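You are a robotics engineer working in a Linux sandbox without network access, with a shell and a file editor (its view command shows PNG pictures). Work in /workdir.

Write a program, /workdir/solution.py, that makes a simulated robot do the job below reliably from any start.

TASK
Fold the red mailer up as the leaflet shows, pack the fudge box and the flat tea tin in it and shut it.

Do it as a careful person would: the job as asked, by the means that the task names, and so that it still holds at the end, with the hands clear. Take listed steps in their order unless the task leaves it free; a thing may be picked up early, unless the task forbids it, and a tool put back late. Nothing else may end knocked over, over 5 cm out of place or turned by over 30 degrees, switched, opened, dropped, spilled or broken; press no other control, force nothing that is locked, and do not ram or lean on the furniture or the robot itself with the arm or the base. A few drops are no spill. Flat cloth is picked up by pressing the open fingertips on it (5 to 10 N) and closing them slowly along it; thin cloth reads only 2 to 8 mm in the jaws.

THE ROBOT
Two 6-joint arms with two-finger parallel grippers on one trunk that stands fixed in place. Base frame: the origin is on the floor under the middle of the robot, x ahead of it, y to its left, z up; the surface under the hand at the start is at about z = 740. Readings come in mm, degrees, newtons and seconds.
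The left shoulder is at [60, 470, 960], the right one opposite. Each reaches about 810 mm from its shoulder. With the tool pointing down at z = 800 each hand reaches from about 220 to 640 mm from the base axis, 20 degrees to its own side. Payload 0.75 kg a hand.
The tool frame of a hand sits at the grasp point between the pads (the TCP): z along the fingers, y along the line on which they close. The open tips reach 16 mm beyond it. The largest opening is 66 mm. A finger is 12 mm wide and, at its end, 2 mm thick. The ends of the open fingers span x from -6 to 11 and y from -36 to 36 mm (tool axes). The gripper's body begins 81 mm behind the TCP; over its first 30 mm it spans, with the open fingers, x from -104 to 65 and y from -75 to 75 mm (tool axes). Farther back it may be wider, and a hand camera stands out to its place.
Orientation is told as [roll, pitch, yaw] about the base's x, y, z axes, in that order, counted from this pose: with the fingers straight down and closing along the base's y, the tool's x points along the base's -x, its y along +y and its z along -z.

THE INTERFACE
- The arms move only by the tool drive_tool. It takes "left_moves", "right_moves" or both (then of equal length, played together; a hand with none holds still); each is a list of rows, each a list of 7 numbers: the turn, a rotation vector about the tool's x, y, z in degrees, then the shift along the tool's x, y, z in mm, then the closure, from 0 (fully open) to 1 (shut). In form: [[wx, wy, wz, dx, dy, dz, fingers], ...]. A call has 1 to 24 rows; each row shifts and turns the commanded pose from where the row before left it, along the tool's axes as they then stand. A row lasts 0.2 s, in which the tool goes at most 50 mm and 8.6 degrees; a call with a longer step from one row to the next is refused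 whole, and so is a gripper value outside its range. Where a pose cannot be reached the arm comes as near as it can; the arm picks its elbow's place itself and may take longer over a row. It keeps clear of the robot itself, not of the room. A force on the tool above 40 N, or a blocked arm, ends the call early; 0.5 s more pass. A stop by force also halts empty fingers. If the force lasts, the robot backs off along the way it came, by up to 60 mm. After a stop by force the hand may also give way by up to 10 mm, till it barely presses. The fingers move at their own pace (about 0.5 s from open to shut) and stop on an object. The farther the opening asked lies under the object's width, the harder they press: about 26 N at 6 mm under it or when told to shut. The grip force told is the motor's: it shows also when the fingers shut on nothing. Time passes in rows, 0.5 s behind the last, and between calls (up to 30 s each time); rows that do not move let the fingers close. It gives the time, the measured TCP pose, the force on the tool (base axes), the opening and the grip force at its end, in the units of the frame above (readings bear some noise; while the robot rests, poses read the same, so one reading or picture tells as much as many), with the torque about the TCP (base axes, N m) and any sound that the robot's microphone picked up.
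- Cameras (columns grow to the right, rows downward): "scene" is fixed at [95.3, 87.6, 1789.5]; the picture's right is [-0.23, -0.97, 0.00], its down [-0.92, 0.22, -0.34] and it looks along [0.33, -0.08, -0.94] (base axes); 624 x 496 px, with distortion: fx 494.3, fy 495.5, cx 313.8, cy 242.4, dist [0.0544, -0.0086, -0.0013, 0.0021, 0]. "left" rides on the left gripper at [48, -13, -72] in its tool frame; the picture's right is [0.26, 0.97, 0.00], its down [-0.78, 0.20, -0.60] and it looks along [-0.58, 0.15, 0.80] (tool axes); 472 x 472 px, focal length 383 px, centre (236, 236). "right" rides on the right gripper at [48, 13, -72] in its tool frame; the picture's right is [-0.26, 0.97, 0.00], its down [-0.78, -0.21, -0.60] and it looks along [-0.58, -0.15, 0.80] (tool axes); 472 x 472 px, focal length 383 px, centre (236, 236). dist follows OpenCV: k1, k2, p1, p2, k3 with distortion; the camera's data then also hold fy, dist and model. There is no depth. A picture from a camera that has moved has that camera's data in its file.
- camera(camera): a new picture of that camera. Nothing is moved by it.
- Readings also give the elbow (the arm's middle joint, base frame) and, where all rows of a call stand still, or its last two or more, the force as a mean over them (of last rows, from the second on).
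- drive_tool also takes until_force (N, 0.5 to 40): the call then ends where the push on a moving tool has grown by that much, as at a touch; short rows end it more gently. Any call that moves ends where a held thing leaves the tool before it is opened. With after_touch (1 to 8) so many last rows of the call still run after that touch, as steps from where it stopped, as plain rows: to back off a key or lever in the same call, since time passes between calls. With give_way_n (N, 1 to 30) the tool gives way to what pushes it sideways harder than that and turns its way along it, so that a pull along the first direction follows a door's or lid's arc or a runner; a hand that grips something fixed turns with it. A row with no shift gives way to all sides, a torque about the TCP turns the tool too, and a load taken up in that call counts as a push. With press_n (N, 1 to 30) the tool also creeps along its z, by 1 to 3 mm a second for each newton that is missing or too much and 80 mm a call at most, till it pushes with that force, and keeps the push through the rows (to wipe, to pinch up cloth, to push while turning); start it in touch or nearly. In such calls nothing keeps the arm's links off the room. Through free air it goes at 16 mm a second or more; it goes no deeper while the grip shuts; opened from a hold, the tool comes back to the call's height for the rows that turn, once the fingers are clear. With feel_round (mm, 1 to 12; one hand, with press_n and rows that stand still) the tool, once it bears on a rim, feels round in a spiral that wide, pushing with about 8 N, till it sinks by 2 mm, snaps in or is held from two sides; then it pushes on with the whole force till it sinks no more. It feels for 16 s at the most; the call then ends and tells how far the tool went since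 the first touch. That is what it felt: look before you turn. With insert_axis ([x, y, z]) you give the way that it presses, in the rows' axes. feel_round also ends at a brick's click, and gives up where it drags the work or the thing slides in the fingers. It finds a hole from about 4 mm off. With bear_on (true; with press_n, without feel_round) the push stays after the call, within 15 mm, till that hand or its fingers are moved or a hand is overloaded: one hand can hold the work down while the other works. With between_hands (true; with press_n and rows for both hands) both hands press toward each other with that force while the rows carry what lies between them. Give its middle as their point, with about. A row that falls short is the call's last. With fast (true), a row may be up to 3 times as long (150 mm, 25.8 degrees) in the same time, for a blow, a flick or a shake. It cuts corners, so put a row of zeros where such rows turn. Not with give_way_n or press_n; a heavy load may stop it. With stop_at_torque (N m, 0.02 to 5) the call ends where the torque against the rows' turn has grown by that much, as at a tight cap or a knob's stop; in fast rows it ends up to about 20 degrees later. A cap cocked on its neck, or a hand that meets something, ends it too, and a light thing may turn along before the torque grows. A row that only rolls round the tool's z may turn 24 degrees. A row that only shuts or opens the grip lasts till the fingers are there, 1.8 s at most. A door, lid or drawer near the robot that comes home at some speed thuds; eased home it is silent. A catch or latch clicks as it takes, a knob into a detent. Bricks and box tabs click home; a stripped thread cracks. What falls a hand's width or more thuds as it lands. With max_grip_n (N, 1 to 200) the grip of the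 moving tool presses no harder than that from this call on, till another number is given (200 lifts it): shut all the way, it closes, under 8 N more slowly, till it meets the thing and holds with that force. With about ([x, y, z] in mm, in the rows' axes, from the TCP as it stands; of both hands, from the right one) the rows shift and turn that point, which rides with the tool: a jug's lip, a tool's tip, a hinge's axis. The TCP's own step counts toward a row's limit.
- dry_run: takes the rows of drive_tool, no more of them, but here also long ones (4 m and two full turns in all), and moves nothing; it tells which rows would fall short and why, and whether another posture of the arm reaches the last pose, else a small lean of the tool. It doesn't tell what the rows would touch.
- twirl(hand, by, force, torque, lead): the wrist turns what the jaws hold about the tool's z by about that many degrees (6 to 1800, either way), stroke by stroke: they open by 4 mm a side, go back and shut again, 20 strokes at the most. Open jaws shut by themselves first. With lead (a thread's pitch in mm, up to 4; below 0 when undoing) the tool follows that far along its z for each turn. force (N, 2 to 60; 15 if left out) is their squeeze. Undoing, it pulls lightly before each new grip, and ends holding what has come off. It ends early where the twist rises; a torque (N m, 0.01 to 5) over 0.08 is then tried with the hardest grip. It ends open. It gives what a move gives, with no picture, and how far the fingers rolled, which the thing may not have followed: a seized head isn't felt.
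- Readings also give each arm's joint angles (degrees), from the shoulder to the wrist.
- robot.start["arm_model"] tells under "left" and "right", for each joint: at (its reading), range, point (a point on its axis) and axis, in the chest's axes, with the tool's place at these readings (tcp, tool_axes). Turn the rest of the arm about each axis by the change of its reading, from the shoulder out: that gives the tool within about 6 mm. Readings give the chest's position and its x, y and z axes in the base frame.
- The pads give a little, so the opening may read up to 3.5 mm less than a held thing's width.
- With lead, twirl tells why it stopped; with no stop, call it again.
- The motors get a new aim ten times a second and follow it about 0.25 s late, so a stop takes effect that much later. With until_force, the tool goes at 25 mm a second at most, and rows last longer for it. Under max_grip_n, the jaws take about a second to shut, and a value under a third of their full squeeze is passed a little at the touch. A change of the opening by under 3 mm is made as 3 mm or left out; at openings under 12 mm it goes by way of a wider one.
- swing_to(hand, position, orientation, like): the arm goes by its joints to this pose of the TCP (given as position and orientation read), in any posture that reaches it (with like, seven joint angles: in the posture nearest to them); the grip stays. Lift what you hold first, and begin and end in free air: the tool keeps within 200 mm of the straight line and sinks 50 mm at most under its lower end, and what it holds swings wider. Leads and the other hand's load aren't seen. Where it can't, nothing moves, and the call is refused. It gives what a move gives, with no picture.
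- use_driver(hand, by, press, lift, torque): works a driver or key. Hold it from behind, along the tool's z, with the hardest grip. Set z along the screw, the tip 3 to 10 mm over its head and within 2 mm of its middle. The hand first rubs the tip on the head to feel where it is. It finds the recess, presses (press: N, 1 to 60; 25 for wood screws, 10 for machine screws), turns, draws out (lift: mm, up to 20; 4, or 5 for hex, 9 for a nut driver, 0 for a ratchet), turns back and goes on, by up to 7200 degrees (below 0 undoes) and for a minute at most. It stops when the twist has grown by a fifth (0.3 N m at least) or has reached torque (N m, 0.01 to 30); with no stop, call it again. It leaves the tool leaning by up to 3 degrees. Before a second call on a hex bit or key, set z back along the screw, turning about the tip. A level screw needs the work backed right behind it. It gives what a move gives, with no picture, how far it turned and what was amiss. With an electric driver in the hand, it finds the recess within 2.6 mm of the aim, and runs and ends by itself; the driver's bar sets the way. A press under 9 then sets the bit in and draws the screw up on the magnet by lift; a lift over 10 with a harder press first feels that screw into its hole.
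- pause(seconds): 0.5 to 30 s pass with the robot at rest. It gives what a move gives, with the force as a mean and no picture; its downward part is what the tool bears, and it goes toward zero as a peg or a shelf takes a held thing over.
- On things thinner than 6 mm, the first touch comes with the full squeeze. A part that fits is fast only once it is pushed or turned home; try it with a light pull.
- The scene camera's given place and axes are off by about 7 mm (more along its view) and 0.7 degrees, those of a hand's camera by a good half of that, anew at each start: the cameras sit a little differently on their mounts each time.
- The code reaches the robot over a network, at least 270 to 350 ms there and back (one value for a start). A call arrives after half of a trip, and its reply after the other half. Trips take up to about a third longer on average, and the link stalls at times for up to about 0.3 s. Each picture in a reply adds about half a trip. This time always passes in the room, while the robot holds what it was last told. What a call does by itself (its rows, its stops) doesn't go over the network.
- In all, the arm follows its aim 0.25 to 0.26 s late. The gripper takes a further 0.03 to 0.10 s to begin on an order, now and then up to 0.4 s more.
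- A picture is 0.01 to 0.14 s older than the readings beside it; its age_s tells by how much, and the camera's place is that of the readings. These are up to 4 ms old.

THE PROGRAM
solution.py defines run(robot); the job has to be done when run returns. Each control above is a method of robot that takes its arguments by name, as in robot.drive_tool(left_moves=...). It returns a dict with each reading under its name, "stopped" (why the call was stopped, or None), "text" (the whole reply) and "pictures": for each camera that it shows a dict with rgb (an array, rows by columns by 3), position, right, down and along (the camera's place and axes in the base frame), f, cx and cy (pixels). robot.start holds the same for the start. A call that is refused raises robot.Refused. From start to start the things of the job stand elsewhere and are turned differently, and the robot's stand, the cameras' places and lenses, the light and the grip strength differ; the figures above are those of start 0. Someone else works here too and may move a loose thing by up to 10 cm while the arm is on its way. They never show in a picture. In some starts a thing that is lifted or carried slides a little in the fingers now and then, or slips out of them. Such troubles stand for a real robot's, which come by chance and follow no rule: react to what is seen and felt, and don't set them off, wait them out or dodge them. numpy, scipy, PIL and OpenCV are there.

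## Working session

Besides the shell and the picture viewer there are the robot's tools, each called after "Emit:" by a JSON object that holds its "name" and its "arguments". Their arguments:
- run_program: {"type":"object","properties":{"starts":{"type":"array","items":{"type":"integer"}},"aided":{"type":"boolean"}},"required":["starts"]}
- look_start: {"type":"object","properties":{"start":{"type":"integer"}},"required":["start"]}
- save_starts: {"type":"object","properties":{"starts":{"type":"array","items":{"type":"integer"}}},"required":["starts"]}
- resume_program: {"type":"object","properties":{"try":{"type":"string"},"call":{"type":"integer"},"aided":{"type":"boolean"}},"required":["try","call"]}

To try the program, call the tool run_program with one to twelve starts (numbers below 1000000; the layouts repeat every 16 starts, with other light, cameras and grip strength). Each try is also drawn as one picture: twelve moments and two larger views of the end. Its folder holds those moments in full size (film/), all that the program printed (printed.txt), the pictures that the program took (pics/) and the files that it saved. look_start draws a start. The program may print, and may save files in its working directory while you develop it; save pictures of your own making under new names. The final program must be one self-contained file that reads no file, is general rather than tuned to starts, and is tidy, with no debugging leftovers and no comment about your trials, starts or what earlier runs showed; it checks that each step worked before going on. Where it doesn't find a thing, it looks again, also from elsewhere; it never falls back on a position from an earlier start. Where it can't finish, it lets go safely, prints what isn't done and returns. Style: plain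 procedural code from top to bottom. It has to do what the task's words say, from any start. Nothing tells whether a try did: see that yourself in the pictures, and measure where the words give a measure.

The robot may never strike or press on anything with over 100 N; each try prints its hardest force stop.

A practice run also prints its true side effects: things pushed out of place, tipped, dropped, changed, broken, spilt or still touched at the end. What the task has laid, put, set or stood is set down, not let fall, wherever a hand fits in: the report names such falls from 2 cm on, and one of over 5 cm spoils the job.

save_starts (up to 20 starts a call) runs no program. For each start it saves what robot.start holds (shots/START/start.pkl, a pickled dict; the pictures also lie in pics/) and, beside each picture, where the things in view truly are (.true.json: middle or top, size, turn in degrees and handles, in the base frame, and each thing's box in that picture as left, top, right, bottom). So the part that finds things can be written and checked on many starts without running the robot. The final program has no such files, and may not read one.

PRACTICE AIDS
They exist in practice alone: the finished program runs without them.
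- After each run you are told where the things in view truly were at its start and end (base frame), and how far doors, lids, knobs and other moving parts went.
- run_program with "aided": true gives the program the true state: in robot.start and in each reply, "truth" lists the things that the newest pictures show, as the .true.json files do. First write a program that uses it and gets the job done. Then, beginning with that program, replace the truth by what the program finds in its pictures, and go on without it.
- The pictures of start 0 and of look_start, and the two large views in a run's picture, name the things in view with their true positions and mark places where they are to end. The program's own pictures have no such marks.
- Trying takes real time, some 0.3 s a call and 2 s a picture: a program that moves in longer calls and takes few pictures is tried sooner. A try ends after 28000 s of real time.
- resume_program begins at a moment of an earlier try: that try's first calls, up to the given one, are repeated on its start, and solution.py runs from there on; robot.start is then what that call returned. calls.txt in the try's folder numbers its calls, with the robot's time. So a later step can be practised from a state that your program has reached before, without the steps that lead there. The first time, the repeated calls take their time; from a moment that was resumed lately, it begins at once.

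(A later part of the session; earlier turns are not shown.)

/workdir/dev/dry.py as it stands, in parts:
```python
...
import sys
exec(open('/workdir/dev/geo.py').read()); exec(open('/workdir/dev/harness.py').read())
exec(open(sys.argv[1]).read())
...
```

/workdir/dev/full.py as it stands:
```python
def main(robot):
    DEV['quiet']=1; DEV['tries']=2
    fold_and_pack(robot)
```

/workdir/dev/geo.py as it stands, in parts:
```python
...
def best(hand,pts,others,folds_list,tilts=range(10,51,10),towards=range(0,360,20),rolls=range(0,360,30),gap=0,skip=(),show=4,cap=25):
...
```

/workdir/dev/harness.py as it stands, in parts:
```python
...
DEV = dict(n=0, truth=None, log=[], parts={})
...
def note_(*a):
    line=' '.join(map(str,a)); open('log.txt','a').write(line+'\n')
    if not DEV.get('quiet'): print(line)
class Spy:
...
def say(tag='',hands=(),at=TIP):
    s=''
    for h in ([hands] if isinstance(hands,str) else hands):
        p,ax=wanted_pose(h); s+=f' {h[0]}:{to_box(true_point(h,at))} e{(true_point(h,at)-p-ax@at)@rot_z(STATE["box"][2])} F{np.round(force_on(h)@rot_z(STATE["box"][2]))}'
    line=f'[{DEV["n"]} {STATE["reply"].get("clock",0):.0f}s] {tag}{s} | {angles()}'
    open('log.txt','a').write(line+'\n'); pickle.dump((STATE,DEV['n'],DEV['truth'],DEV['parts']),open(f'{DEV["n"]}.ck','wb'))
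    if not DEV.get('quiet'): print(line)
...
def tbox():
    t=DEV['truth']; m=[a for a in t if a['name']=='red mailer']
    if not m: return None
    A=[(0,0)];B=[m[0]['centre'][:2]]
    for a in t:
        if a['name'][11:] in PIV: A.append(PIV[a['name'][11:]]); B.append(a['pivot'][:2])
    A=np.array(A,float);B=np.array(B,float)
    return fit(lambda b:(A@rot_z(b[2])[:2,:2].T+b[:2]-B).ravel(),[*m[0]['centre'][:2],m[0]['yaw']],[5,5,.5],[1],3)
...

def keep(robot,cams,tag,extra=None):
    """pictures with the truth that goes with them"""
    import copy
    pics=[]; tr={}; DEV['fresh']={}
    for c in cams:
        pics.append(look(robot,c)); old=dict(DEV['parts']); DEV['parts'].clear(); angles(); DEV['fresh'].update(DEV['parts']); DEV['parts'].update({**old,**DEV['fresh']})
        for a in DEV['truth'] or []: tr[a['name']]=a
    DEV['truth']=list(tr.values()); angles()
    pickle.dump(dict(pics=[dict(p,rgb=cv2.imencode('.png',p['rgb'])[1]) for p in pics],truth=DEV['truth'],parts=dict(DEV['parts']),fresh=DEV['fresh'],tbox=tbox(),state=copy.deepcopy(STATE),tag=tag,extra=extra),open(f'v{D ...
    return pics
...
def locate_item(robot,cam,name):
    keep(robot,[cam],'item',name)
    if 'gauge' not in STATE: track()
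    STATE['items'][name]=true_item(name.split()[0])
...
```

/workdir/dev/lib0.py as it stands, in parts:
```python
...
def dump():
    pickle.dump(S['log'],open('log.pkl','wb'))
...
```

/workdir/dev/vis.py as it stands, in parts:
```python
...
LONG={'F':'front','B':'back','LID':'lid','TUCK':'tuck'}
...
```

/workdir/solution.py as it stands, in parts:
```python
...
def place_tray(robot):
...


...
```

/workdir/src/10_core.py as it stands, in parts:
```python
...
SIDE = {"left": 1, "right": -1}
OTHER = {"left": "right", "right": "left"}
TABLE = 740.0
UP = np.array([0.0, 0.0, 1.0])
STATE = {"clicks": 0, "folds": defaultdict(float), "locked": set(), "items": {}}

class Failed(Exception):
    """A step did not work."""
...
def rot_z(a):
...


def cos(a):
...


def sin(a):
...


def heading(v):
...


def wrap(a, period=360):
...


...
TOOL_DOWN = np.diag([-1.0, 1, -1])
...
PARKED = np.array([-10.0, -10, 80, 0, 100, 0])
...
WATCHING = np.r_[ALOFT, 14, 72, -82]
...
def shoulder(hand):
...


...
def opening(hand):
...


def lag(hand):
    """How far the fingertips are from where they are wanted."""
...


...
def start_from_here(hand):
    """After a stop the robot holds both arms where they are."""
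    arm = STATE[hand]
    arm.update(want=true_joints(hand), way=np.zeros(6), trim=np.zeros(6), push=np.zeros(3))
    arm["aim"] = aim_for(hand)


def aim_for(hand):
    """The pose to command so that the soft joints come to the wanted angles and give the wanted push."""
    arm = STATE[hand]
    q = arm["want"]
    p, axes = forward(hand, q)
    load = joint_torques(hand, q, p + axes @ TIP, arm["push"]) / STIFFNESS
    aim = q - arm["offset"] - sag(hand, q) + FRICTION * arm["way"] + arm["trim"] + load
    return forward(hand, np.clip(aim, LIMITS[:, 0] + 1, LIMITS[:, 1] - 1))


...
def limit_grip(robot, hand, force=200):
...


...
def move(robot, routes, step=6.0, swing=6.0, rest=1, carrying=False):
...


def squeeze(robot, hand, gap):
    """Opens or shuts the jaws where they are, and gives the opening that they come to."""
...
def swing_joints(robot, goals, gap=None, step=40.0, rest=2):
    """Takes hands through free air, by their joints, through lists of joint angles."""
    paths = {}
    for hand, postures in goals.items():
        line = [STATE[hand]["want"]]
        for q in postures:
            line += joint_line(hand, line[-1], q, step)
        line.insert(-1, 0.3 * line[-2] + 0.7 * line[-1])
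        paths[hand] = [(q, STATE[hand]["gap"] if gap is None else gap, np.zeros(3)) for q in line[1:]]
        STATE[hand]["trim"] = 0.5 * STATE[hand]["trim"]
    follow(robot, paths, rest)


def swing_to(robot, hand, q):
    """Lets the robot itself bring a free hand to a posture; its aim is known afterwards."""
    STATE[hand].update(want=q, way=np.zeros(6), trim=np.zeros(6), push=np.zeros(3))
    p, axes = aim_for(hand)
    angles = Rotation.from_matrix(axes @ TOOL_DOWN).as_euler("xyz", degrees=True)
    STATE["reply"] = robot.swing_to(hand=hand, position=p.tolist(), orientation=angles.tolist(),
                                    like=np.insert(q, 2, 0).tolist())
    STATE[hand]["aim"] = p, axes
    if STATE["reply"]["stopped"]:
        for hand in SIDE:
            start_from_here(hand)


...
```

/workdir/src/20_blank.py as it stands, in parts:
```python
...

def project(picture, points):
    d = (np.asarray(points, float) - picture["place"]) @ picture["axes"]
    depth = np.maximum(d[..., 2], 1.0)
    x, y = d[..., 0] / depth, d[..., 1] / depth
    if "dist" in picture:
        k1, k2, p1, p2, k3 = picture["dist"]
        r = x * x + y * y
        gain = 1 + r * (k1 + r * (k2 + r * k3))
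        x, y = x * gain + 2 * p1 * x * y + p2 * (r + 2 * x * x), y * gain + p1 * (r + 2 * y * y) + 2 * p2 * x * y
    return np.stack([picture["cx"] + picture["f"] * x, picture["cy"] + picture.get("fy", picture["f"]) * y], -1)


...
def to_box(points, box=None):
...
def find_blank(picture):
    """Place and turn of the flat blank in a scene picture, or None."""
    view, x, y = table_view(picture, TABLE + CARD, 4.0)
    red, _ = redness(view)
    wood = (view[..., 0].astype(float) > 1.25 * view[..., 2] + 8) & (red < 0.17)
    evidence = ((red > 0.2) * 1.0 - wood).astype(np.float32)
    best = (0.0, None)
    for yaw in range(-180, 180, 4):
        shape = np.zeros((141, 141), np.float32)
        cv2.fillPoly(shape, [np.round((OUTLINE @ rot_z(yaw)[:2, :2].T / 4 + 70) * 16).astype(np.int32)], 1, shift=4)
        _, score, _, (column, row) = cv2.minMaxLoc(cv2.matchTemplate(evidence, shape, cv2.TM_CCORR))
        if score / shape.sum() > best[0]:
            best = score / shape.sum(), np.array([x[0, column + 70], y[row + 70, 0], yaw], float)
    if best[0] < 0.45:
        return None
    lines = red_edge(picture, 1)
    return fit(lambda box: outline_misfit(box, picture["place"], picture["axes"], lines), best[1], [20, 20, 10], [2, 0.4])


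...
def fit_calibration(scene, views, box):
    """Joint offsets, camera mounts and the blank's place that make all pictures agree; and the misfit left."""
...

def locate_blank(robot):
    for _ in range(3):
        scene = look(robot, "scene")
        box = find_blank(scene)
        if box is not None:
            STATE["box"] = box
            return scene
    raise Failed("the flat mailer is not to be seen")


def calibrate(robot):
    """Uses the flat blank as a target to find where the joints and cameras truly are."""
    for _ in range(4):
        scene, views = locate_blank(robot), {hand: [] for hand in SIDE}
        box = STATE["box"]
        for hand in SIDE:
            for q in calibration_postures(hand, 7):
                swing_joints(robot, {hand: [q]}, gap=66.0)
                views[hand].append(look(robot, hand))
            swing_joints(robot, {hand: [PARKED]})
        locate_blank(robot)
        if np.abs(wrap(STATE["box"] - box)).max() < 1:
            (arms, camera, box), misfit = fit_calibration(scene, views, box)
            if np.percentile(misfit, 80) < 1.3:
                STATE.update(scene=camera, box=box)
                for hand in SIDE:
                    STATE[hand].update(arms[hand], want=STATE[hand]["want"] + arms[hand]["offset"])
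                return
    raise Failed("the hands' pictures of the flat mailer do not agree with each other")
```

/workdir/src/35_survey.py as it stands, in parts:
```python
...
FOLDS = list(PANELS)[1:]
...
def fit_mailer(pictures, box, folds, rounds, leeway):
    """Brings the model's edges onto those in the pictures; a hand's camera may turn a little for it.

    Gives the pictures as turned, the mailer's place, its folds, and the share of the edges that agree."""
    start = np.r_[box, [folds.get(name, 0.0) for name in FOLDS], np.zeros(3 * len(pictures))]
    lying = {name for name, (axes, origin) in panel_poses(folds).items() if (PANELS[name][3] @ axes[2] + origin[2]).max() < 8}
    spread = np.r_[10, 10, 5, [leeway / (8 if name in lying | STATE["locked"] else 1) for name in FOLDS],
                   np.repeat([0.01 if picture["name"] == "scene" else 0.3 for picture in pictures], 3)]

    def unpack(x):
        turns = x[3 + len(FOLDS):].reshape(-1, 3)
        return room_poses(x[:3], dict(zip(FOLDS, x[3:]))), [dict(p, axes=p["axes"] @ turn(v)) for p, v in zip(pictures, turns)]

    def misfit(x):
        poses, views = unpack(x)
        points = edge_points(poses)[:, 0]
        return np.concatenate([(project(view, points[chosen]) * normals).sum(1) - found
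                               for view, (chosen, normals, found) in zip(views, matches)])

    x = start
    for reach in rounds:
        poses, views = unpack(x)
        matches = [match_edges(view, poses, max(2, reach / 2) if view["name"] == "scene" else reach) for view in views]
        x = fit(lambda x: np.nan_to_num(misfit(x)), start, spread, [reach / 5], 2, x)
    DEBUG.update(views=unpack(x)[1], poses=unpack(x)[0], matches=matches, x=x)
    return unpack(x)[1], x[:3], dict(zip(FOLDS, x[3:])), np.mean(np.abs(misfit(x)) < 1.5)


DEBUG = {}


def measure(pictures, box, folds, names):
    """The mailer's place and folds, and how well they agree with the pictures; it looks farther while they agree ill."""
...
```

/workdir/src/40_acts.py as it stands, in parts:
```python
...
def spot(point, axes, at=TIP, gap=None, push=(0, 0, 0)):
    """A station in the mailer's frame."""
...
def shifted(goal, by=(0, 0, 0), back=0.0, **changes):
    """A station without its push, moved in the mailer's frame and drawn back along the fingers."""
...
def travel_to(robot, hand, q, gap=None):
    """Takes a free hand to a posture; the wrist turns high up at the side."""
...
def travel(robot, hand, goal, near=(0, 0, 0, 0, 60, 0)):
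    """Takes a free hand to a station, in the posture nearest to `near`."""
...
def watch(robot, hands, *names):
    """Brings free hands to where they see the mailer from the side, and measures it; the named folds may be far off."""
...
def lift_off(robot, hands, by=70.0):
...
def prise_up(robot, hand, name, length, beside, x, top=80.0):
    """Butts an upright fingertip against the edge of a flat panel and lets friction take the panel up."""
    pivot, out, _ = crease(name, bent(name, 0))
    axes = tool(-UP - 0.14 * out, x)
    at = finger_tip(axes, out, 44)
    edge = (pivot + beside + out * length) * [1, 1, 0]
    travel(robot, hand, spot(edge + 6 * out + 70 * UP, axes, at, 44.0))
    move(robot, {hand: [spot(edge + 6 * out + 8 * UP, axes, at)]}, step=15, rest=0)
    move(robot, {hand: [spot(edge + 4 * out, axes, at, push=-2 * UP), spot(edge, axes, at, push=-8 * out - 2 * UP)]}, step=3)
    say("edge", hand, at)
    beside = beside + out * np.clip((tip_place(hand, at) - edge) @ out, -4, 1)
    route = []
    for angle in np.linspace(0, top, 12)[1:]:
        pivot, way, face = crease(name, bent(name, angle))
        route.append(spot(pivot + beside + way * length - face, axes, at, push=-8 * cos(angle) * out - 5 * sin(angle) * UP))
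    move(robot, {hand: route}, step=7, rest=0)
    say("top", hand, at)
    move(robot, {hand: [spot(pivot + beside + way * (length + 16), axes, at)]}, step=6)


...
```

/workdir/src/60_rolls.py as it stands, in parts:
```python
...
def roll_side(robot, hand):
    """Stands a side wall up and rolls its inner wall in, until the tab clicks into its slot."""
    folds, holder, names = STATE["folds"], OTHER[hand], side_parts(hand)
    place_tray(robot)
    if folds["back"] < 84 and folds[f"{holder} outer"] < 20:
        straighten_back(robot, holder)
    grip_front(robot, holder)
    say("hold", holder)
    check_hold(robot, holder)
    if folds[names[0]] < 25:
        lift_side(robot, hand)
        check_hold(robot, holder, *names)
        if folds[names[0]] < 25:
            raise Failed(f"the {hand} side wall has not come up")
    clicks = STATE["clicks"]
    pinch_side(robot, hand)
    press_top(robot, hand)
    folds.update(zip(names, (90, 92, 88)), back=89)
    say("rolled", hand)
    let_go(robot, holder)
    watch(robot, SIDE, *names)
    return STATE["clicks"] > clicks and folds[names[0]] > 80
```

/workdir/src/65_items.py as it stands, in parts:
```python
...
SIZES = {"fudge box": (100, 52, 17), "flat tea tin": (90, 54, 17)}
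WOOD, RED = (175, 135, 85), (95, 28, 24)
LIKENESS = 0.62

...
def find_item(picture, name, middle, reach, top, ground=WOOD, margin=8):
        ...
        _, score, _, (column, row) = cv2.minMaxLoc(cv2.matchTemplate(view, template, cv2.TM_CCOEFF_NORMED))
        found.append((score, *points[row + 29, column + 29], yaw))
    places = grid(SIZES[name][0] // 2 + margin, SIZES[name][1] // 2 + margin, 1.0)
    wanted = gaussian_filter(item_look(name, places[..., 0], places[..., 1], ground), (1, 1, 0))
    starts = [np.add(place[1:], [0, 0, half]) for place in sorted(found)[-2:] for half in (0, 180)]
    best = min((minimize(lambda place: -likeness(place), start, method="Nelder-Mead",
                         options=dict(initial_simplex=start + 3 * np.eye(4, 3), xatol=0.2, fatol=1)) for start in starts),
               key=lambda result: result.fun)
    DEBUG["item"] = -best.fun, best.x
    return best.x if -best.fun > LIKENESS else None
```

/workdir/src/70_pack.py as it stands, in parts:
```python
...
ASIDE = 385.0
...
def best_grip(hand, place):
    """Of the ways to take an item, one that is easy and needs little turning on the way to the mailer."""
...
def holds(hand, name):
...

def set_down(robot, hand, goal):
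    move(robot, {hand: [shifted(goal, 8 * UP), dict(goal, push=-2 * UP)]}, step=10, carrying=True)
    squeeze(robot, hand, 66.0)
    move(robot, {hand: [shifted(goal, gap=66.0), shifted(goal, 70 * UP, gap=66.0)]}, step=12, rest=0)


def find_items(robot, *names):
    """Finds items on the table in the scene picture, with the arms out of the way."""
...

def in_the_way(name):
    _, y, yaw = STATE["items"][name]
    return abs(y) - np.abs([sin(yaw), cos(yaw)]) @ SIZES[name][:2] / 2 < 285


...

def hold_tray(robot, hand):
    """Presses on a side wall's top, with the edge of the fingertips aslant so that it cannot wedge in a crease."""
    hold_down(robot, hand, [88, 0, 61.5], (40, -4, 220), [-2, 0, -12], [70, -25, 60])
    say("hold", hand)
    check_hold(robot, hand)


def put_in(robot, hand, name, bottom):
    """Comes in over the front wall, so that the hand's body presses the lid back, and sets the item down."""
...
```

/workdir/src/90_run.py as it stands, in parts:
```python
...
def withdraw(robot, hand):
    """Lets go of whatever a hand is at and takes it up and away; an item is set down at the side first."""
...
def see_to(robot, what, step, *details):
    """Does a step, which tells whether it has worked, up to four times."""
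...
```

```bash
cd /workdir; cat src/80_lid.py src/90_run.py; cat dev/dryfull.py dev/log.py dev/ieval.py
```

```text
# ---------------------------------------------------------------- the lid

FROM_THE_SIDE = [0, 0, 0, -90, -50, 50]


def tuck_grip(hand, angle, lid=0.0, gap=None):
    """The jaws on the tuck flap's end, coming from the side."""
    pivot, way, _ = crease("tuck", {"back": 90, "lid": lid, "tuck": angle})
    inward = own(hand, [-1, 0, 0])
    return spot(pivot + own(hand, [52, 0, 0]) + 24 * way, tool(inward * cos(12) - way * sin(12), -way), gap=gap)


def crease_tuck(robot, hand, top=112.0):
    """Bends the tuck flap over, so that it springs back to about half way."""
    folds = STATE["folds"]
    grip = tuck_grip(hand, folds["tuck"], folds["lid"], 36.0)
    travel(robot, hand, shifted(grip, back=70), FROM_THE_SIDE)
    move(robot, {hand: [grip]}, step=8)
    squeeze(robot, hand, 0.0)
    say(f"grip {opening(hand)}", hand)
    check_grip(hand, "tuck flap")
    move(robot, {hand: [tuck_grip(hand, a) for a in np.linspace(folds["tuck"], top, 13)[1:]]}, swing=7, rest=2)
    say("tuck", hand)
    folds.update(tuck=56.0, lid=-2.0)
    grip = tuck_grip(hand, 66, gap=24.0)
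    move(robot, {hand: [tuck_grip(hand, a) for a in np.linspace(top, 66, 5)[1:]] + [grip]}, swing=7, rest=2)
    move(robot, {hand: [shifted(grip, back=70)]}, step=10, rest=0)
    say("free", hand)


def wing_grip(hand, angle, gap=None):
    pivot, out, _ = crease(f"{hand} wing", {"back": 90, f"{hand} wing": angle})
    return spot([*pivot[:2], 114] + 20 * out, leaning(hand, 62, -angle, -angle), gap=gap)


def crease_wing(robot, hand, top=88.0):
    """Twists a wing in the jaws, which breaks its crease without pushing the mailer about."""
    name = f"{hand} wing"
    grip = wing_grip(hand, STATE["folds"][name], 36.0)
    travel(robot, hand, shifted(grip, back=70), FROM_THE_SIDE)
    move(robot, {hand: [grip]}, step=8)
    squeeze(robot, hand, 0.0)
    say(f"grip {opening(hand)}", hand)
    check_grip(hand, name)
    move(robot, {hand: [wing_grip(hand, a) for a in np.linspace(STATE["folds"][name], top, 13)[1:]]}, swing=5, rest=2)
    say("wing", hand)
    STATE["folds"][name] = 44.0
    grip = wing_grip(hand, 45, 24.0)
    move(robot, {hand: [wing_grip(hand, a) for a in np.linspace(top, 45, 7)[1:]] + [grip]}, swing=5, rest=2)
    move(robot, {hand: [shifted(grip, back=55)]}, step=8, rest=0)


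# Rows of a wing's angle, the tool's lean at it and the opening.
WING_WAY = [(10, 54, 12, 24), (65, 54, 6, 36), (100, 54, 0, 36), (135, 54, 0, 32),
            (150, 54, 0, 20), (164, 54, 0, 11)]


def at_wing(hand, angle, force=0.0):
    """The front fingertip on the outside of a wing, low down, where it has little hold on the lid."""
    _, out, face = crease(f"{hand} wing", {"back": 90, f"{hand} wing": angle})
    *lean, gap = lean_at(WING_WAY, angle)
    axes = leaning(hand, *lean, 0)
    clear = CARD / 2 + np.abs(along_box(face) @ axes) @ [5, 1.5 * (angle < 90), 0]
    point = own(hand, [77.3, 52, 87]) + 27 * out - clear * face
    return spot(point, axes, finger_tip(axes, [0, -1, 0], gap), gap, force * face)


def pinch_wing(robot, hand):
    """Pushes a wing round and pinches it against the lid, so that it springs back to about square."""
    name = f"{hand} wing"
    start = at_wing(hand, 10)
    move(robot, {hand: [shifted(start, back=70), start]}, step=10, swing=8, rest=0)
    STATE["folds"][name] = 161.0
    move(robot, {hand: [at_wing(hand, a, np.interp(a, [30, 65, 110], [0, 3, 2])) for a in np.linspace(10, 135, 16)[1:]]}, step=7)
    move(robot, {hand: [at_wing(hand, 150), at_wing(hand, 164)]}, step=4, rest=2)
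    say(f"pinch {opening(hand)}", hand)
    back = [at_wing(hand, a) for a in (135, 115, 100)]
    STATE["folds"][name] = 88.0
    move(robot, {hand: back + [shifted(back[-1], own(hand, [14, 0, 0])), shifted(back[-1], own(hand, [14, 0, 0]), 80)]},
         step=10, rest=0)


def fold_flaps(robot, hand):
    """Folds the lid's wing at one end, and the tuck flap if that is still straight."""
    folds, name = STATE["folds"], f"{hand} wing"
    place_tray(robot)
    hold_tray(robot, OTHER[hand])
    if folds["tuck"] < 42:
        crease_tuck(robot, hand)
    if folds[name] < 30:
        crease_wing(robot, hand)
    else:
        travel(robot, hand, shifted(at_wing(hand, 10), back=70), FROM_THE_SIDE)
    if folds[name] < 82:
        pinch_wing(robot, hand)
    lift_off(robot, [OTHER[hand]])
    watch(robot, SIDE, "tuck", name)
    return folds["tuck"] >= 42 and folds[name] >= 82


# Rows of the lid's angle, the tuck flap's angle and the tool's lean to the front.
SHUTTING_WAY = [(0, 38, -10), (2, 62, -12), (10, 84, -12), (24, 98, -6), (38, 110, 0), (48, 117, 5), (56, 118, 9),
                (63, 115, 11), (69, 110, 12)]


def over_lid(hand, lid, lean):
    turned = rot_x(lean) @ rot_y(END[hand] * np.interp(lid, [0, 50], [26, 10]))
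    return tool(turned @ -UP, turned @ own(hand, [-1, 0, 0]))


def round_corner(hand, lid, tuck, lean):
    """The front fingertip on the tuck flap and, across the crease from it, the back one on the lid."""
    folds = {"back": 90, "lid": lid, "tuck": tuck}
    (pivot, way, face), lid_face = crease("tuck", folds), crease("lid", folds)[2]
    axes, front = over_lid(hand, lid, lean), 26 * way - face * CARD / 2
    gap = (front @ lid_face + CARD / 2) / (-lid_face @ [0, cos(lean), sin(lean)]) + np.interp(lid, [2, 24], [14, 0])
    return spot(pivot + own(hand, [14, 0, 0]) + front, axes, finger_tip(axes, [0, -1, 0], gap), gap,
                -np.interp(lid, [10, 30, 56, 69], [3, 6, 6, 3]) * UP)


def on_lid(hand, lid, radius, force):
    """The back one of the wide open fingers on the lid; the front one passes outside the front wall."""
    pivot, way, face = crease("lid", {"back": 90, "lid": lid})
    axes = over_lid(hand, lid, 12)
    point = pivot + own(hand, [14, 0, 0]) + radius * way - face * CARD / 2
    return spot(point, axes, finger_tip(axes, [0, 1, 0], 64), 64.0, force * face)


def shut_lid(robot, hand):
    """Brings the lid down with the tuck flap bent in, so that the flap slips in behind the front wall."""
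    folds = STATE["folds"]
    place_tray(robot)
    hold_tray(robot, OTHER[hand])
    route = [round_corner(hand, *row) for row in SHUTTING_WAY]
    travel(robot, hand, shifted(route[0], 30 * UP))
    for row, goal in zip(SHUTTING_WAY, route):
        folds.update(lid=row[0], tuck=row[1])
        move(robot, {hand: [goal]}, step=4)
        say(f"shut {row} {goal['gap']:.0f} {opening(hand)}", hand, goal["at"])
    for row in ((69, 55, 3), (80, 60, 4), (90, 64, 6)):
        folds.update(lid=row[0], tuck=90.0)
        goal = on_lid(hand, *row)
        move(robot, {hand: [goal]}, step=3)
        say(f"press {row}", hand, goal["at"])
    lift_off(robot, [hand], 110)
    lift_off(robot, [OTHER[hand]])
    watch(robot, SIDE, "lid", "tuck")
    return folds["lid"] > 84


# ---------------------------------------------------------------- the job

def withdraw(robot, hand):
    """Lets go of whatever a hand is at and takes it up and away; an item is set down at the side first."""
    if any(holds(hand, name) for name in SIZES):
        goal = item_grip(hand, np.array([380, SIDE[hand] * ASIDE, TRAY_PLACE[2]]))
        move(robot, {hand: [dict(here(hand), point=true_point(hand) * [1, 1, 0] + (TABLE + 95) * UP)]}, step=10, rest=0)
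        move(robot, {hand: [shifted(goal, 90 * UP)]}, step=15, rest=0)
        set_down(robot, hand, goal)
    elif true_point(hand)[2] < TABLE + 230:
        gripping = 1.0 < opening(hand) < 60 and STATE[hand]["gap"] < opening(hand)
        goal = dict(here(hand), gap=min(opening(hand) + 12, 66) if gripping else None)
        move(robot, {hand: [goal, shifted(goal, 30 * UP, 70)]}, step=8, rest=0)
    go_aloft(robot, hand)


def see_to(robot, what, step, *details):
    """Does a step, which tells whether it has worked, up to four times."""
    for _ in range(DEV.get("tries", 4)):
        try:
            if step(robot, *details):
                say("DONE " + what)
                return
            print(f"Trying again: {what}.")
            say("AGAIN " + what)
        except Failed as trouble:
            print(f"Trying again: {what}, since {trouble}.")
            say(f"AGAIN {trouble}")
            for hand in SIDE:
                withdraw(robot, hand)
            watch(robot, SIDE, *PANELS)
    raise Failed(what)


def fold_and_pack(robot):
    take_arms(robot)
    calibrate(robot)
    find_items(robot, *SIZES)
    for name in SIZES:
        see_to(robot, f"moving the {name} aside", move_aside, name)
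    watch(robot, SIDE)
    for wall in ("front", "back"):
        see_to(robot, f"standing the {wall} wall up", raise_wall, wall)
    for hand in ("right", "left"):
        see_to(robot, f"folding the {hand} ears in", fold_ears, hand)
    for hand in ("right", "left"):
        see_to(robot, f"rolling the {hand} side wall in", roll_side, hand)
    for name, bottom in (("fudge box", CARD), ("flat tea tin", CARD + 17)):
        see_to(robot, f"packing the {name}", pack, name, bottom)
    for hand in ("right", "left"):
        see_to(robot, f"folding the lid's {hand} flaps", fold_flaps, hand)
    see_to(robot, "shutting the lid", shut_lid, "left")
"""python3 dev/dryfull.py layout [upto] [dx dy dyaw]: whole job against an ideal robot"""
import sys,json
ARG=sys.argv[1:]; sys.argv=[sys.argv[0],'/dev/null']
exec(open('/workdir/dev/dry.py').read().replace("main(Fake()); say('end')",""))
PLAT=(180,833)
LOW=[]
_rc=row_check
def row_check(qs,moving):
    _rc(qs,moving)
    for h in moving:
        A=np.vstack(list(hand_cloud(h,*qs[h]).values())); A=A[A[:,2]<TABLE+30]
        if len(A) and DEV.get('low'): LOW.append(A)
def sync():
    r=STATE['reply']=dict(STATE['reply'],stopped=None)
    for h in SIDE:
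        q=STATE[h]['want']-STATE[h]['offset']; p,ax=forward(h,q)
        r[h+'_position']=p; r[h+'_orientation']=Rotation.from_matrix(ax@TOOL_DOWN).as_euler('xyz',degrees=True); r[h+'_joint angles']=np.insert(q,2,0); r[h+'_grip_width']=max(STATE[h]['gap'],2.)
def holds(hand,name): return STATE[hand]['gap']==0 and DEV.get('item')
def locate_item(robot,cam,name): DEV['item']=1
def survey(*a): STATE['clicks']+=1
is_packed=take_arms=calibrate=nop
_s=say
_sh=shove
def shove(robot,goal):
    spots=max(({'left': a, 'right': b} for a in PRESS_SPOTS for b in PRESS_SPOTS), key=lambda pair: shove_merit(pair, goal)); print('  shove',goal,spots['left'][:2],spots['right'][:2],round(shove_merit(spots,goal))); _sh(robot,goal)
def say(tag='',hands=(),at=None):
    if tag.startswith('DONE') or any(d<(3 if '.f~' not in k else 4) for k,d in WORST.items()):
        print(f'{tag[:34]:12s}',' '.join(f'{k}:{d-(10 if ".f~" in k else 0):.0f}' for k,d in WORST.items() if d<(3 if '.f~' not in k else 4)))
    WORST.clear()
    if tag.startswith('DONE moving the flat'): DEV['low']=1
    if tag.startswith('DONE rolling the left'): DEV['low']=0
    pass
    if len(ARG)>1 and ARG[1] in tag: raise SystemExit
def see_to(robot,what,step,*d):
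    step(robot,*d); say('DONE '+what)
restore('009_start13/cal'); STATE['folds']=defaultdict(float)
T=json.load(open(f'/workdir/shots/{ARG[0]}/pics/000_scene.true.json')); T=T if isinstance(T,list) else T['things']
L={0:(405,-6,131,398,407,391,-290),2:(398,-40,-17,325,394,418,-250),9:(385,-31,-52,361,351,343,-423),11:(398,80,-146,460,338,528,-287)}
for c in ('left','right','scene'):
    T=json.load(open(f'/workdir/shots/{ARG[0]}/pics/000_{c}.true.json')); T=T if isinstance(T,list) else T['things']
    for a in T:
        if a['name']=='red mailer': STATE['box']=np.array([*a['centre'][:2],a['yaw']],float)
        if a['name'] in SIZES: STATE['items'][a['name']]=np.array([*a['centre'][:2],a['yaw']],float)
if len(ARG)>2:
    off=np.array(ARG[2:5],float); BLANK_PLACE+=off*[.55,.6,1]; TRAY_PLACE+=off
print('layout',ARG[0],STATE['box'],STATE['items'])
for h in SIDE: STATE[h]['want']=PARKED.copy(); STATE[h]['gap']=66.
sync()
try: fold_and_pack(Fake())
except Failed as e: print("FAILED",e,traceback.format_exc()[-700:],STATE["left"]["want"],STATE["right"]["want"])
if LOW: np.save('/tmp/low.npy',np.vstack(LOW))
"""python3 dev/log.py run from to keys : angles from the checkpoints"""
import sys,pickle,glob,re,os
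from collections import defaultdict
d='/workdir/runs/'+sys.argv[1]; a,b=int(sys.argv[2]),int(sys.argv[3]); keys=sys.argv[4].split(',')
tags={}
for l in open(d+('/log.txt' if os.path.exists(d+'/log.txt') else '/printed.txt')):
    m=re.match(r'\[(\d+)[^\]]*\] (.*?)( [lr]:| \|)',l)
    if m: tags[int(m[1])]=m[2][:10]
out=[]
for n in sorted(tags):
    if a<=n<=b:
        P=pickle.load(open(f'{d}/{n}.ck','rb'))[3]; out.append(f'{n} {tags[n]}:'+','.join(f'{P.get(k,0):.0f}' for k in keys))
print(' | '.join(out))
import os; os.environ['OMP_NUM_THREADS']=os.environ['OPENBLAS_NUM_THREADS']='1'
exec(open('/workdir/dev/vis.py').read())
from multiprocessing import Pool
cv2.setNumThreads(1)
def one(run):
    ref=rigid(run); out=run[-11:]+' '; packed=0
    for f in sets(run):
        d=pickle.load(open(f,'rb'))
        if d['tag']=='item':
            d=load(f); STATE.update(d['state']); p=d['pics'][0]; name=d['extra']; t,z=titem(d,name,ref); t0=time.process_time()
            if z>750: continue
            find_item(p,name,*(([400,0],(260,620)) if p['name']=='scene' else (t[:2]+[20,-15],(110,110))),757)
            s,x=DEBUG['item']; e=x-t; e[2]=wrap(e[2],180)
            out+=f" {name[1]}{p['name'][0]}{s:.2f}"+(f'{e.round()}' if np.abs(e).max()>3 else '')
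            if p['name']=='scene':
                q=dict(p,rgb=p['rgb'].copy()); c=project(p,[*t[:2],750]).astype(int); m=np.zeros(q['rgb'].shape[:2],np.uint8); cv2.circle(m,tuple(map(int,c)),32,1,-1); q['rgb']=cv2.inpaint(q['rgb'],m,3,cv2.INPAINT_TELEA)
                if not out.count(name[1]+'s')>1: find_item(q,name,[400,0],(260,620),757); out+=f"(no:{DEBUG['item'][0]:.2f})"
        elif len(d['pics'])==3 and packed<2:
            d=load(f); STATE.update(d['state']); name=list(SIZES)[packed]; r=titem(d,name,ref)
            if r and r[1]>750 and abs(r[0][1])<60:
                out+='\n      in'
                for p in d['pics']:
                    find_item(p,name,STATE['box'],(50,50),760+17*packed,RED,3); s,x=DEBUG['item']; e=x-r[0]; e[2]=wrap(e[2],180); out+=f" {name[1]}{p['name'][0]}{s:.2f}"+(f'{e.round()}' if np.abs(e).max()>3 else '')
                packed+=1
    return out.replace('\n     ','')+'\n'
runs=[os.path.basename(r) for a in sys.argv[1:] for r in sorted(glob.glob('/workdir/runs/'+a))]
with Pool(2) as p: print(''.join(p.map(one,runs,1)))
```

View /workdir/start0/pics/000_scene.png

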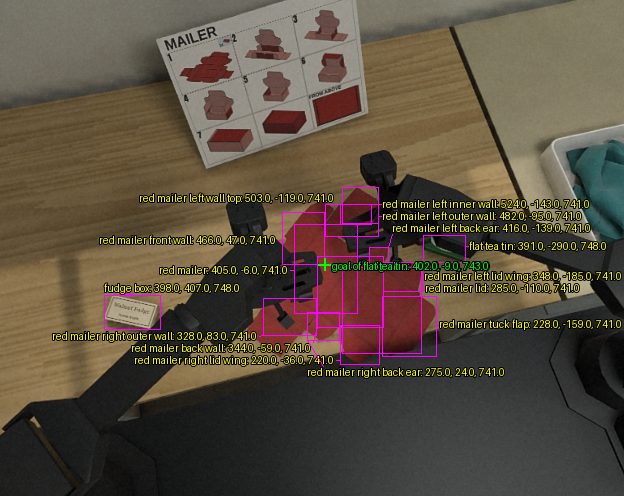

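```bash
cd /workdir; cp -r src /workdir/dev/src_052; cat > dev/p53.py <<'EOF'
import re
def sub(f,a,b):
    s=open(f).read(); assert s.count(a)==1,(f,a,s.count(a)); open(f,'w').write(s.replace(a,b))
def cut(f,name):
    s=open(f).read(); m=re.search(r'^def '+name+r'\(.*?(?=^def |^[A-Z_]+ = |^# |\Z)',s,re.S|re.M); open(f,'w').write(s[:m.start()]+s[m.end():])
# core
cut('src/10_core.py','settle')
sub('src/10_core.py','''    STATE[hand].update(want=q, way=np.zeros(6), trim=np.zeros(6), push=np.zeros(3))
    p, axes = aim_for(hand)
    angles = Rotation.from_matrix(axes @ TOOL_DOWN).as_euler("xyz", degrees=True)
    STATE["reply"] = robot.swing_to(hand=hand, position=p.tolist(), orientation=angles.tolist(),
                                    like=np.insert(q, 2, 0).tolist())
''','''    before = dict(STATE[hand])
    STATE[hand].update(want=q, way=np.zeros(6), push=np.zeros(3))
    p, axes = aim_for(hand)
    angles = Rotation.from_matrix(axes @ TOOL_DOWN).as_euler("xyz", degrees=True)
    try:
        STATE["reply"] = robot.swing_to(hand=hand, position=p.tolist(), orientation=angles.tolist(),
                                        like=np.insert(q, 2, 0).tolist())
    except robot.Refused as refusal:
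        STATE[hand] = before
        raise Failed(f"a swing was refused ({refusal})")
''')
sub('src/10_core.py','way=np.zeros(6), trim=np.zeros(6), push','way=np.zeros(6), push')
sub('src/10_core.py',' + arm["trim"]','')
sub('src/10_core.py','''        STATE[hand]["trim"] = 0.5 * STATE[hand]["trim"]\n''','')
# survey
s=open('src/35_survey.py').read()
s+='''

def survey(robot, hands, names=()):
    """Measures the mailer in new pictures; the named folds may be far from what is expected."""
    pictures = [look(robot, name) for name in ("scene", *hands)]
    box, folds, agreement = measure(pictures, STATE["box"], STATE["folds"], names)
    if agreement < 0.6:
        raise Failed("the mailer does not look as it should")
    STATE["box"] = box
    STATE["folds"].update(folds)
'''
s=s.replace('''    DEBUG.update(views=unpack(x)[1], poses=unpack(x)[0], matches=matches, x=x)\n''','''    say_fit(views=unpack(x)[1], poses=unpack(x)[0], matches=matches, x=x)\n''').replace('DEBUG = {}\n\n\n','')
open('src/35_survey.py','w').write(s)
sub('src/65_items.py','''    DEBUG["item"] = -best.fun, best.x\n''','''    say_fit(item=(-best.fun, best.x))\n''')
sub('src/65_items.py','LIKENESS = 0.62','LIKENESS = 0.58')
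# blank
sub('src/20_blank.py','''def locate_blank(robot):
    for _ in range(3):
        scene = look(robot, "scene")
        box = find_blank(scene)
        if box is not None:
            STATE["box"] = box
            return scene
    raise Failed("the flat mailer is not to be seen")


''','')
sub('src/20_blank.py','''        scene, views = locate_blank(robot), {hand: [] for hand in SIDE}
        box = STATE["box"]
''','''        STATE["box"] = search(robot, "flat mailer", find_blank)
        scene, views = look(robot, "scene"), {hand: [] for hand in SIDE}
''')
sub('src/20_blank.py','''        locate_blank(robot)
        if np.abs(wrap(STATE["box"] - box)).max() < 1:
            (arms, camera, box), misfit = fit_calibration(scene, views, box)
''','''        box = search(robot, "flat mailer", find_blank)
        say_plain("blank", STATE["box"], box)
        if np.abs(wrap(STATE["box"] - box)).max() < 1.5:
            (arms, camera, box), misfit = fit_calibration(scene, views, box)
            say_plain("misfit", np.round(misfit, 2))
''')
sub('src/20_blank.py','''def project(picture, points):''','''def search(robot, what, find):
    """Looks for a thing with each camera in turn, with the arms out of the way and then from farther in."""
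    for posture in (PARKED, PARKED, WATCHING):
        for hand in SIDE:
            if np.abs(STATE[hand]["want"] - posture).max() > 15:
                travel_to(robot, hand, posture, 66.0)
        for camera in ("scene", *SIDE):
            found = find(look(robot, camera))
            if found is not None:
                return found
    raise Failed(f"the {what} is not to be seen")


def project(picture, points):''')
sub('src/20_blank.py','Place and turn of the flat blank in a scene picture, or None.','Place and turn of the flat blank in a picture, or None.')
# prise
sub('src/40_acts.py','''    move(robot, {hand: [spot(edge + 4 * out, axes, at, push=-2 * UP), spot(edge, axes, at, push=-8 * out - 2 * UP)]}, step=3)
''','''    move(robot, {hand: [spot(edge + 5 * out, axes, at, push=-7 * UP)]}, step=3)
    say("table", hand, at)
    move(robot, {hand: [spot(edge, axes, at, push=-8 * out - 3 * UP)]}, step=2)
''')
sub('src/60_rolls.py','> 28:','> 25:')
sub('src/60_rolls.py','''    return STATE["clicks"] > clicks and folds[names[0]] > 80
''','''    if STATE["clicks"] == clicks or folds[names[0]] < 80:
        return False
    held = {"front": 90.0, "back": 90.0, f"{hand} front ear": 90.0, f"{hand} back ear": 90.0, **dict(zip(names, (89.5, 93.0, 86.0)))}
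    folds.update(held)
    STATE["locked"].update(held)
    return True
''')
# packing
f='src/70_pack.py'
cut(f,'pick'); cut(f,'find_items'); cut(f,'move_aside'); cut(f,'pack'); cut(f,'in_the_way')
sub(f,'def set_down(','''def locate_item(robot, name):
    return search(robot, name, lambda picture: find_item(picture, name, [400, 0], (260, 620), TABLE + SIZES[name][2]))


def look_closer(robot, hand, name, place, within):
    """The place of an item as the hand's camera sees it, if that is near where the hand went for it."""
    seen = find_item(look(robot, hand), name, place, (40, 40), TABLE + SIZES[name][2])
    if seen is None or np.linalg.norm(seen[:2] - place[:2]) > within or abs(wrap(seen[2] - place[2], 180)) > within:
        raise Failed(f"the {name} is no longer where it was")
    return seen


def pick(robot, hand, name, place):
    """Looks at an item from close by, takes it and gives the station of the grip."""
    grip = best_grip(hand, place)
    travel(robot, hand, shifted(dict(grip, point=grip["point"] + 55 * grip["axes"][:, 0]), 120 * UP))
    place = look_closer(robot, hand, name, place, 25)
    grip = best_grip(hand, place)
    move(robot, {hand: [shifted(grip, 70 * UP), shifted(grip, 30 * UP)]}, step=15, swing=8)
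    say("above", hand)
    look_closer(robot, hand, name, place, 12)
    aim = dict(grip, point=grip["point"] - 0.8 * lag(hand) * [1, 1, 0])
    move(robot, {hand: [shifted(aim, 15 * UP), aim]}, step=5)
    say("around", hand)
    if lag(hand)[2] > 6:
        raise Failed(f"a finger has come down on the {name}")
    squeeze(robot, hand, 0.0)
    say(f"grip {opening(hand)}", hand)
    if not holds(hand, name):
        raise Failed(f"the {hand} hand has missed the {name}")
    return dict(grip, gap=0.0)


def set_down(''')
sub(f,'def hold_tray(','''def in_the_way(name, place):
    return abs(place[1]) - np.abs([sin(place[2]), cos(place[2])]) @ SIZES[name][:2] / 2 < 285


def move_aside(robot, name):
    """Takes an item out to the side, just over the table, if it lies where the hands will work."""
    place = locate_item(robot, name)
    if not in_the_way(name, place):
        return True
    hand = "left" if place[1] > 0 else "right"
    grip = pick(robot, hand, name, place)
    point = np.array([np.clip(grip["point"][0], 330, 440), SIDE[hand] * ASIDE, grip["point"][2]])
    swing = heading(point - shoulder(hand)) - heading(grip["point"] - shoulder(hand))
    move(robot, {hand: [shifted(grip, 8 * UP)]}, rest=0, carrying=True)
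    set_down(robot, hand, dict(grip, point=point, axes=rot_z(swing) @ grip["axes"]))
    say("aside", hand)
    return not in_the_way(name, locate_item(robot, name))


def hold_tray(''')
s=open(f).read().rstrip('\n')+'''


def is_packed(robot, name, bottom):
    """Whether an item is seen to lie between the mailer's walls."""
    for camera in ("scene", *SIDE):
        place = find_item(look(robot, camera), name, STATE["box"], (50, 50), TABLE + bottom + SIZES[name][2], RED, 3)
        if place is not None:
            half = np.abs(rot_z(place[2] - STATE["box"][2])[:2, :2]) @ SIZES[name][:2] / 2
            return np.all(np.abs(to_box([*place[:2], TABLE])[:2]) + half < [83, 54])
    return False


def pack(robot, name, bottom):
    place_tray(robot)
    if is_packed(robot, name, bottom):
        return True
    place = locate_item(robot, name)
    hand = "left" if place[1] > 0 else "right"
    hold_tray(robot, OTHER[hand])
    grip = pick(robot, hand, name, place)
    move(robot, {hand: [shifted(grip, 90 * UP)]}, step=12, rest=0, carrying=True)
    put_in(robot, hand, name, bottom)
    lift_off(robot, [OTHER[hand]])
    watch(robot, SIDE)
    return is_packed(robot, name, bottom)
'''
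open(f,'w').write(s)
f='src/90_run.py'
cut(f,'see_to')
sub(f,'def fold_and_pack(','''def see_to(robot, what, step, *details):
    """Does a step, which tells whether it has worked; after trouble the hands draw back and all is looked at afresh."""
    trouble = None
    for _ in range(5):
        try:
            if trouble:
                for hand in SIDE:
                    withdraw(robot, hand)
                watch(robot, SIDE, *FOLDS)
            trouble = None
            if step(robot, *details):
                say("DONE " + what)
                return
        except Failed as failure:
            trouble = str(failure)
        print(f"Not yet done: {what}" + (f", since {trouble}." if trouble else "."))
        say(f"AGAIN {what} {trouble}")
    raise Failed(what)


def fold_and_pack(''')
sub(f,'''    find_items(robot, *SIZES)\n''','')
sub(f,'''    watch(robot, SIDE)
    for wall''','''    watch(robot, SIDE)
    for wall''')
sub(f,'''at the side first."""\n''','''at the side first."""\n    limit_grip(robot, hand)\n''')
sub('src/10_core.py',', "items": {}}','}')
# harness
s=open('dev/harness.py').read()
s=s[:s.index('def keep(')]
s+='''
DEBUG={}
def say_fit(**k): DEBUG.update(k)
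def say_plain(*a): note_('   ..',*a)
_look,_measure,_find_item=look,measure,find_item
def look(robot,c):
    p=_look(robot,c); p['truth']=DEV['truth']; return p
def keep(pics,tag,extra=None,**more):
    """pictures with the truth that goes with them"""
    import copy
    tr={}; DEV['fresh']={}
    for p in pics:
        DEV['truth']=p.get('truth'); old=dict(DEV['parts']); DEV['parts'].clear(); angles(); DEV['fresh'].update(DEV['parts']); DEV['parts'].update({**old,**DEV['fresh']})
        for a in DEV['truth'] or []: tr[a['name']]=a
    DEV['truth']=list(tr.values()); angles()
    pickle.dump(dict(pics=[dict({k:v for k,v in p.items() if k not in ('red','arm','card','truth')},rgb=cv2.imencode('.png',p['rgb'])[1]) for p in pics],truth=DEV['truth'],parts=dict(DEV['parts']),fresh=DEV['fresh'],tbox=tbox(),state=copy.deepcopy(STATE),tag=tag,extra=extra,**more),open(f'v{DEV["n"]:03d}.set','wb'))
def measure(pics,box,folds,names):
    keep(pics,'survey',names); b,f,a=_measure(pics,box,folds,names); t=tbox(); s=f'   ~~ {DEV["n"]} agree {a:.2f} box {b} '
    if t is not None:
        STATE.setdefault('gauge',b-t); s+=f'err {wrap(b-t-STATE["gauge"])} '
    s+=' '.join(f'{k}={f[LONG[k]]:.0f}'+(f'({DEV["fresh"][k]:.0f})' if k in DEV['fresh'] else '') for k in LONG if (LONG[k] in names and len(names)<9) or (abs(f[LONG[k]]-DEV['fresh'][k])>5 if k in DEV['fresh'] else abs(f[LONG[k]]-folds.get(LONG[k],0))>6))
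    note_(s); return b,f,a
def find_item(p,name,middle,reach,top,*more):
    keep([p],'item',name,args=(middle,reach,top,*more)); r=_find_item(p,name,middle,reach,top,*more); sc,x=DEBUG['item']
    t=[a for a in DEV['truth'] if a['name']==name]
    note_(f'   ** {DEV["n"]} {name[:5]} {p["name"]} top {top} {sc:.2f} {x}',*([t[0]['centre'],t[0]['yaw']] if t else [])); return r
'''
s=s.replace("t=DEV['truth']; m=[a for a in t if a['name']=='red mailer']\n    if not m: return None","t=DEV['truth'] or []; m=[a for a in t if a['name']=='red mailer']\n    if not m: return None")
s=s.replace("    open('log.txt','a').write(line+'\\n'); pickle.dump","    open('log.txt','a').write(line+'\\n'); pickle.dump")
open('dev/harness.py','w').write(s)
open('dev/full.py','w').write("def main(robot):\n    DEV['quiet']=1\n    fold_and_pack(robot)\n")
EOF
python3 dev/p53.py && dev/b.sh dev/full.py && python3 -m pyflakes solution.py 2>/dev/null | head; cat dev/dry.py | head -60; cat dev/vis.py; df -h /workdir | tail -1
```

```text
built
"""python3 dev/dry.py exp.py : runs main() against an ideal robot and reports clearances"""
import sys
exec(open('/workdir/dev/geo.py').read()); exec(open('/workdir/dev/harness.py').read())
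exec(open(sys.argv[1]).read())
_pc={}
def clouds():
    k=(tuple(sorted(STATE.get('folds',{}).items())),tuple(STATE['box']))
    if k not in _pc: _pc[k]=panel_cloud(STATE.get('folds',{}))
    return _pc[k]
WORST={}
def note(k,d):
    WORST[k]=min(WORST.get(k,1e9),d)
def row_check(qs,moving):
    cl={h:hand_cloud(h,q,g) for h,(q,g) in qs.items()}
    for h in moving:
        q,gap=qs[h]; p,ax=forward(h,q); A=np.vstack(list(cl[h].values()))
        for k,v in cl[h].items(): note(f'{h[0]}.{k[0] if k[0]=="f" else k}~table',v[:,2].min()-TABLE+(11 if k[0]=='f' else 0))
        note(f'{h[0]}~plat',np.maximum(A[:,0]-PLAT[0],A[:,2]-PLAT[1]).min()); note(f'{h[0]}~leaflet',(600+0.2*(A[:,2]-TABLE)-A[:,0]).min())
        note(f'{h[0]}~lim',min((q-LIMITS[:,0]).min(),(LIMITS[:,1]-q).min())+3); note(f'{h[0]}~sing',abs(q[4])-3); note(f'{h[0]}~reach',q[2]-25)
        for n,C in clouds().items():
            if C[:,2].max()<TABLE+4: continue
            L=(C-p)@ax
            for k,V in hand_parts(h,gap).items():
                E=surf(V)[1]; note(f'{h[0]}.{k[0] if k[0]=="f" else k}~{n}',(L@E[:,:3].T+E[:,3]).max(1).min()-1.5+(10 if k[0]=='f' else 0))
    if np.linalg.norm(forward('left',qs['left'][0])[0]-forward('right',qs['right'][0])[0])<400:
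        note('hands',cKDTree(np.vstack(list(cl['left'].values()))).query(np.vstack(list(cl['right'].values())))[0].min()-10)
def sync():
    r=STATE['reply']=dict(STATE['reply'],stopped=None)
    for h in SIDE:
        q=STATE[h]['want']-STATE[h]['offset']; p,ax=forward(h,q)
        r[h+'_position']=p; r[h+'_orientation']=Rotation.from_matrix(ax@TOOL_DOWN).as_euler('xyz',degrees=True); r[h+'_joint angles']=np.insert(q,2,0); r[h+'_grip_width']=max(STATE[h]['gap'],2.)
def follow(robot,paths,rest=1,*a,**o):
    n=max(len(p) for p in paths.values()); DEV['n']+=n
    for i in range(n):
        for h,p in paths.items(): q,g,f=p[min(i,len(p)-1)]; STATE[h].update(want=q,gap=g,push=f)
        if i%2==0 or i==n-1: row_check({h:(STATE[h]['want'],STATE[h]['gap']) for h in SIDE},paths)
    sync(); return True
def swing_to(robot,hand,q):
    follow(robot,{hand:[(x,STATE[hand]['gap'],np.zeros(3)) for x in joint_line(hand,STATE[hand]['want'],q)]}); WORST.pop(hand[0]+'~sing',0)
def say(tag='',hands=(),at=None):
    print(f'{tag:12s}',' '.join(f'{k}:{d-(10 if ".f~" in k else 0):.0f}' for k,d in WORST.items() if d<8),*[STATE[h]['want'].round() for h in ([hands] if isinstance(hands,str) else hands)] if '-q' in sys.argv else []); WORST.clear()
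def nop(*a,**k): return True
track0=track; track=snap=checkpoint=look=settle=limit_grip=dwell=nop
def seen(robot,**k):
    if not DEV.get('once'): DEV['once']=1; STATE['folds'].update({LONG[a]:b for a,b in DEV['parts'].items()}); track0()
    STATE['folds'].update({a.replace('_',' '):b for a,b in k.items()})
class Fake:
    def __getattr__(s,n): return lambda **k: STATE['reply']
main(Fake()); say('end')
import glob,pickle,sys,os,time
exec(''.join(open(f).read() for f in sorted(glob.glob('/workdir/src/*.py'))))
np.set_printoptions(linewidth=220,suppress=True,precision=1)
LONG={'F':'front','B':'back','LID':'lid','TUCK':'tuck'}
for _s in ('left','right'):
    for _a,_b in (('front ear','fe'),('back ear','be'),('outer','out'),('top','top'),('inner','in'),('wing','wing')): LONG[_s[0].upper()+_b]=_s+' '+_a
SH={b:a for a,b in LONG.items()}
def sets(run): return sorted(glob.glob(f'/workdir/runs/{run}/v*.set'))
def load(f):
    d=pickle.load(open(f,'rb'))
    for p in d['pics']: p['rgb']=cv2.imdecode(p['rgb'],1)
    d['tfolds']={LONG[a]:b for a,b in d['parts'].items()}
    d['gbox']=None if d['tbox'] is None or 'gauge' not in d['state'] else d['tbox']+d['state']['gauge']
    return d
def crop(p,box,size=200,zoom=2):
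    c=project(p,to_room([0,20,50],box)); s=size if p['name']=='scene' else int(size*1.8)
    M=np.array([[1,0,s/2-c[0]],[0,1,s/2-c[1]]])*(size*zoom/s)
    return cv2.warpAffine(p['rgb'],M,(size*zoom,size*zoom),flags=cv2.INTER_CUBIC),M
def draw(im,M,p,box,folds,col=(0,255,255)):
    P=panel_poses(folds)
    for n,(par,out,cr,ol) in PANELS.items():
        px=project(p,to_room(ol@P[n][0].T+P[n][1],box))@M[:,:2].T+M[:,2]
        cv2.polylines(im,[np.round(px*16).astype(np.int32)],True,col,1,cv2.LINE_AA,4)
def save(name,rows):
    w=max(sum(i.shape[1] for i in r) for r in rows)
    rows=[np.hstack(r) for r in rows]; rows=[np.pad(r,((0,0),(0,w-r.shape[1]),(0,0))) for r in rows]
    cv2.imwrite(name,np.vstack(rows)[...,::-1])

import json
_FM={}
def run_pics(run):
    out=[]
    for f in sorted(glob.glob(f'/workdir/runs/{run}/pics/*.png')):
        out.append((os.path.basename(f)[:-4].split('_')[-1],f))
    return out
def finger_masks(run):
    if run not in _FM:
        P=[x for x in run_pics(run) if not os.path.basename(x[1]).startswith('000')]
        _FM[run]={h:own_fingers([dict(rgb=cv2.imread(f)[...,::-1]) for n,f in P if n==h][:7])[1] for h in SIDE}
    return _FM[run]
_load=load
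def load(f):
    d=_load(f)
    for h in SIDE:
        if 'fingers' not in d['state'][h]: d['state'][h]['fingers']=finger_masks(f.split('/')[-2])[h]
    return d

def locks(d):
    F=d['state']['folds']; L=set()
    for s in ('left','right'):
        if F.get(s+' outer',0)>85 and F.get(s+' inner',0)>75 and (s+' outer' not in d['extra'] or len(d['extra'])>5): L|={'front','back',*[s+x for x in (' front ear',' back ear',' outer',' top',' inner')]}
    return L
def titem(d,name,ref):
    a=[a for a in d['truth'] if a['name']==name]
    if not a: return None
    a=a[0]; p0,g=ref; return np.r_[(rot_z(g[2])[:2,:2]@(np.array(a['centre'][:2])-p0[:2]))+p0[:2]+g[:2],a['yaw']+g[2]],a['centre'][2]
def rigid(run):
    d=pickle.load(open(sets(run)[1],'rb')); return d['tbox'],d['state']['gauge']
def rectify(p,place,z,half=(75,50),cell=.5):
    u,v=np.meshgrid(np.arange(-half[0],half[0],cell),np.arange(half[1],-half[1],-cell))
    P=np.stack([u,v,0*u],-1)@rot_z(place[2]).T+[*place[:2],z]; px=project(p,P).astype(np.float32)
    return cv2.remap(p['rgb'],px[...,0],px[...,1],cv2.INTER_LINEAR)
/dev/vda        252G  2.8G   79G   4% /
```

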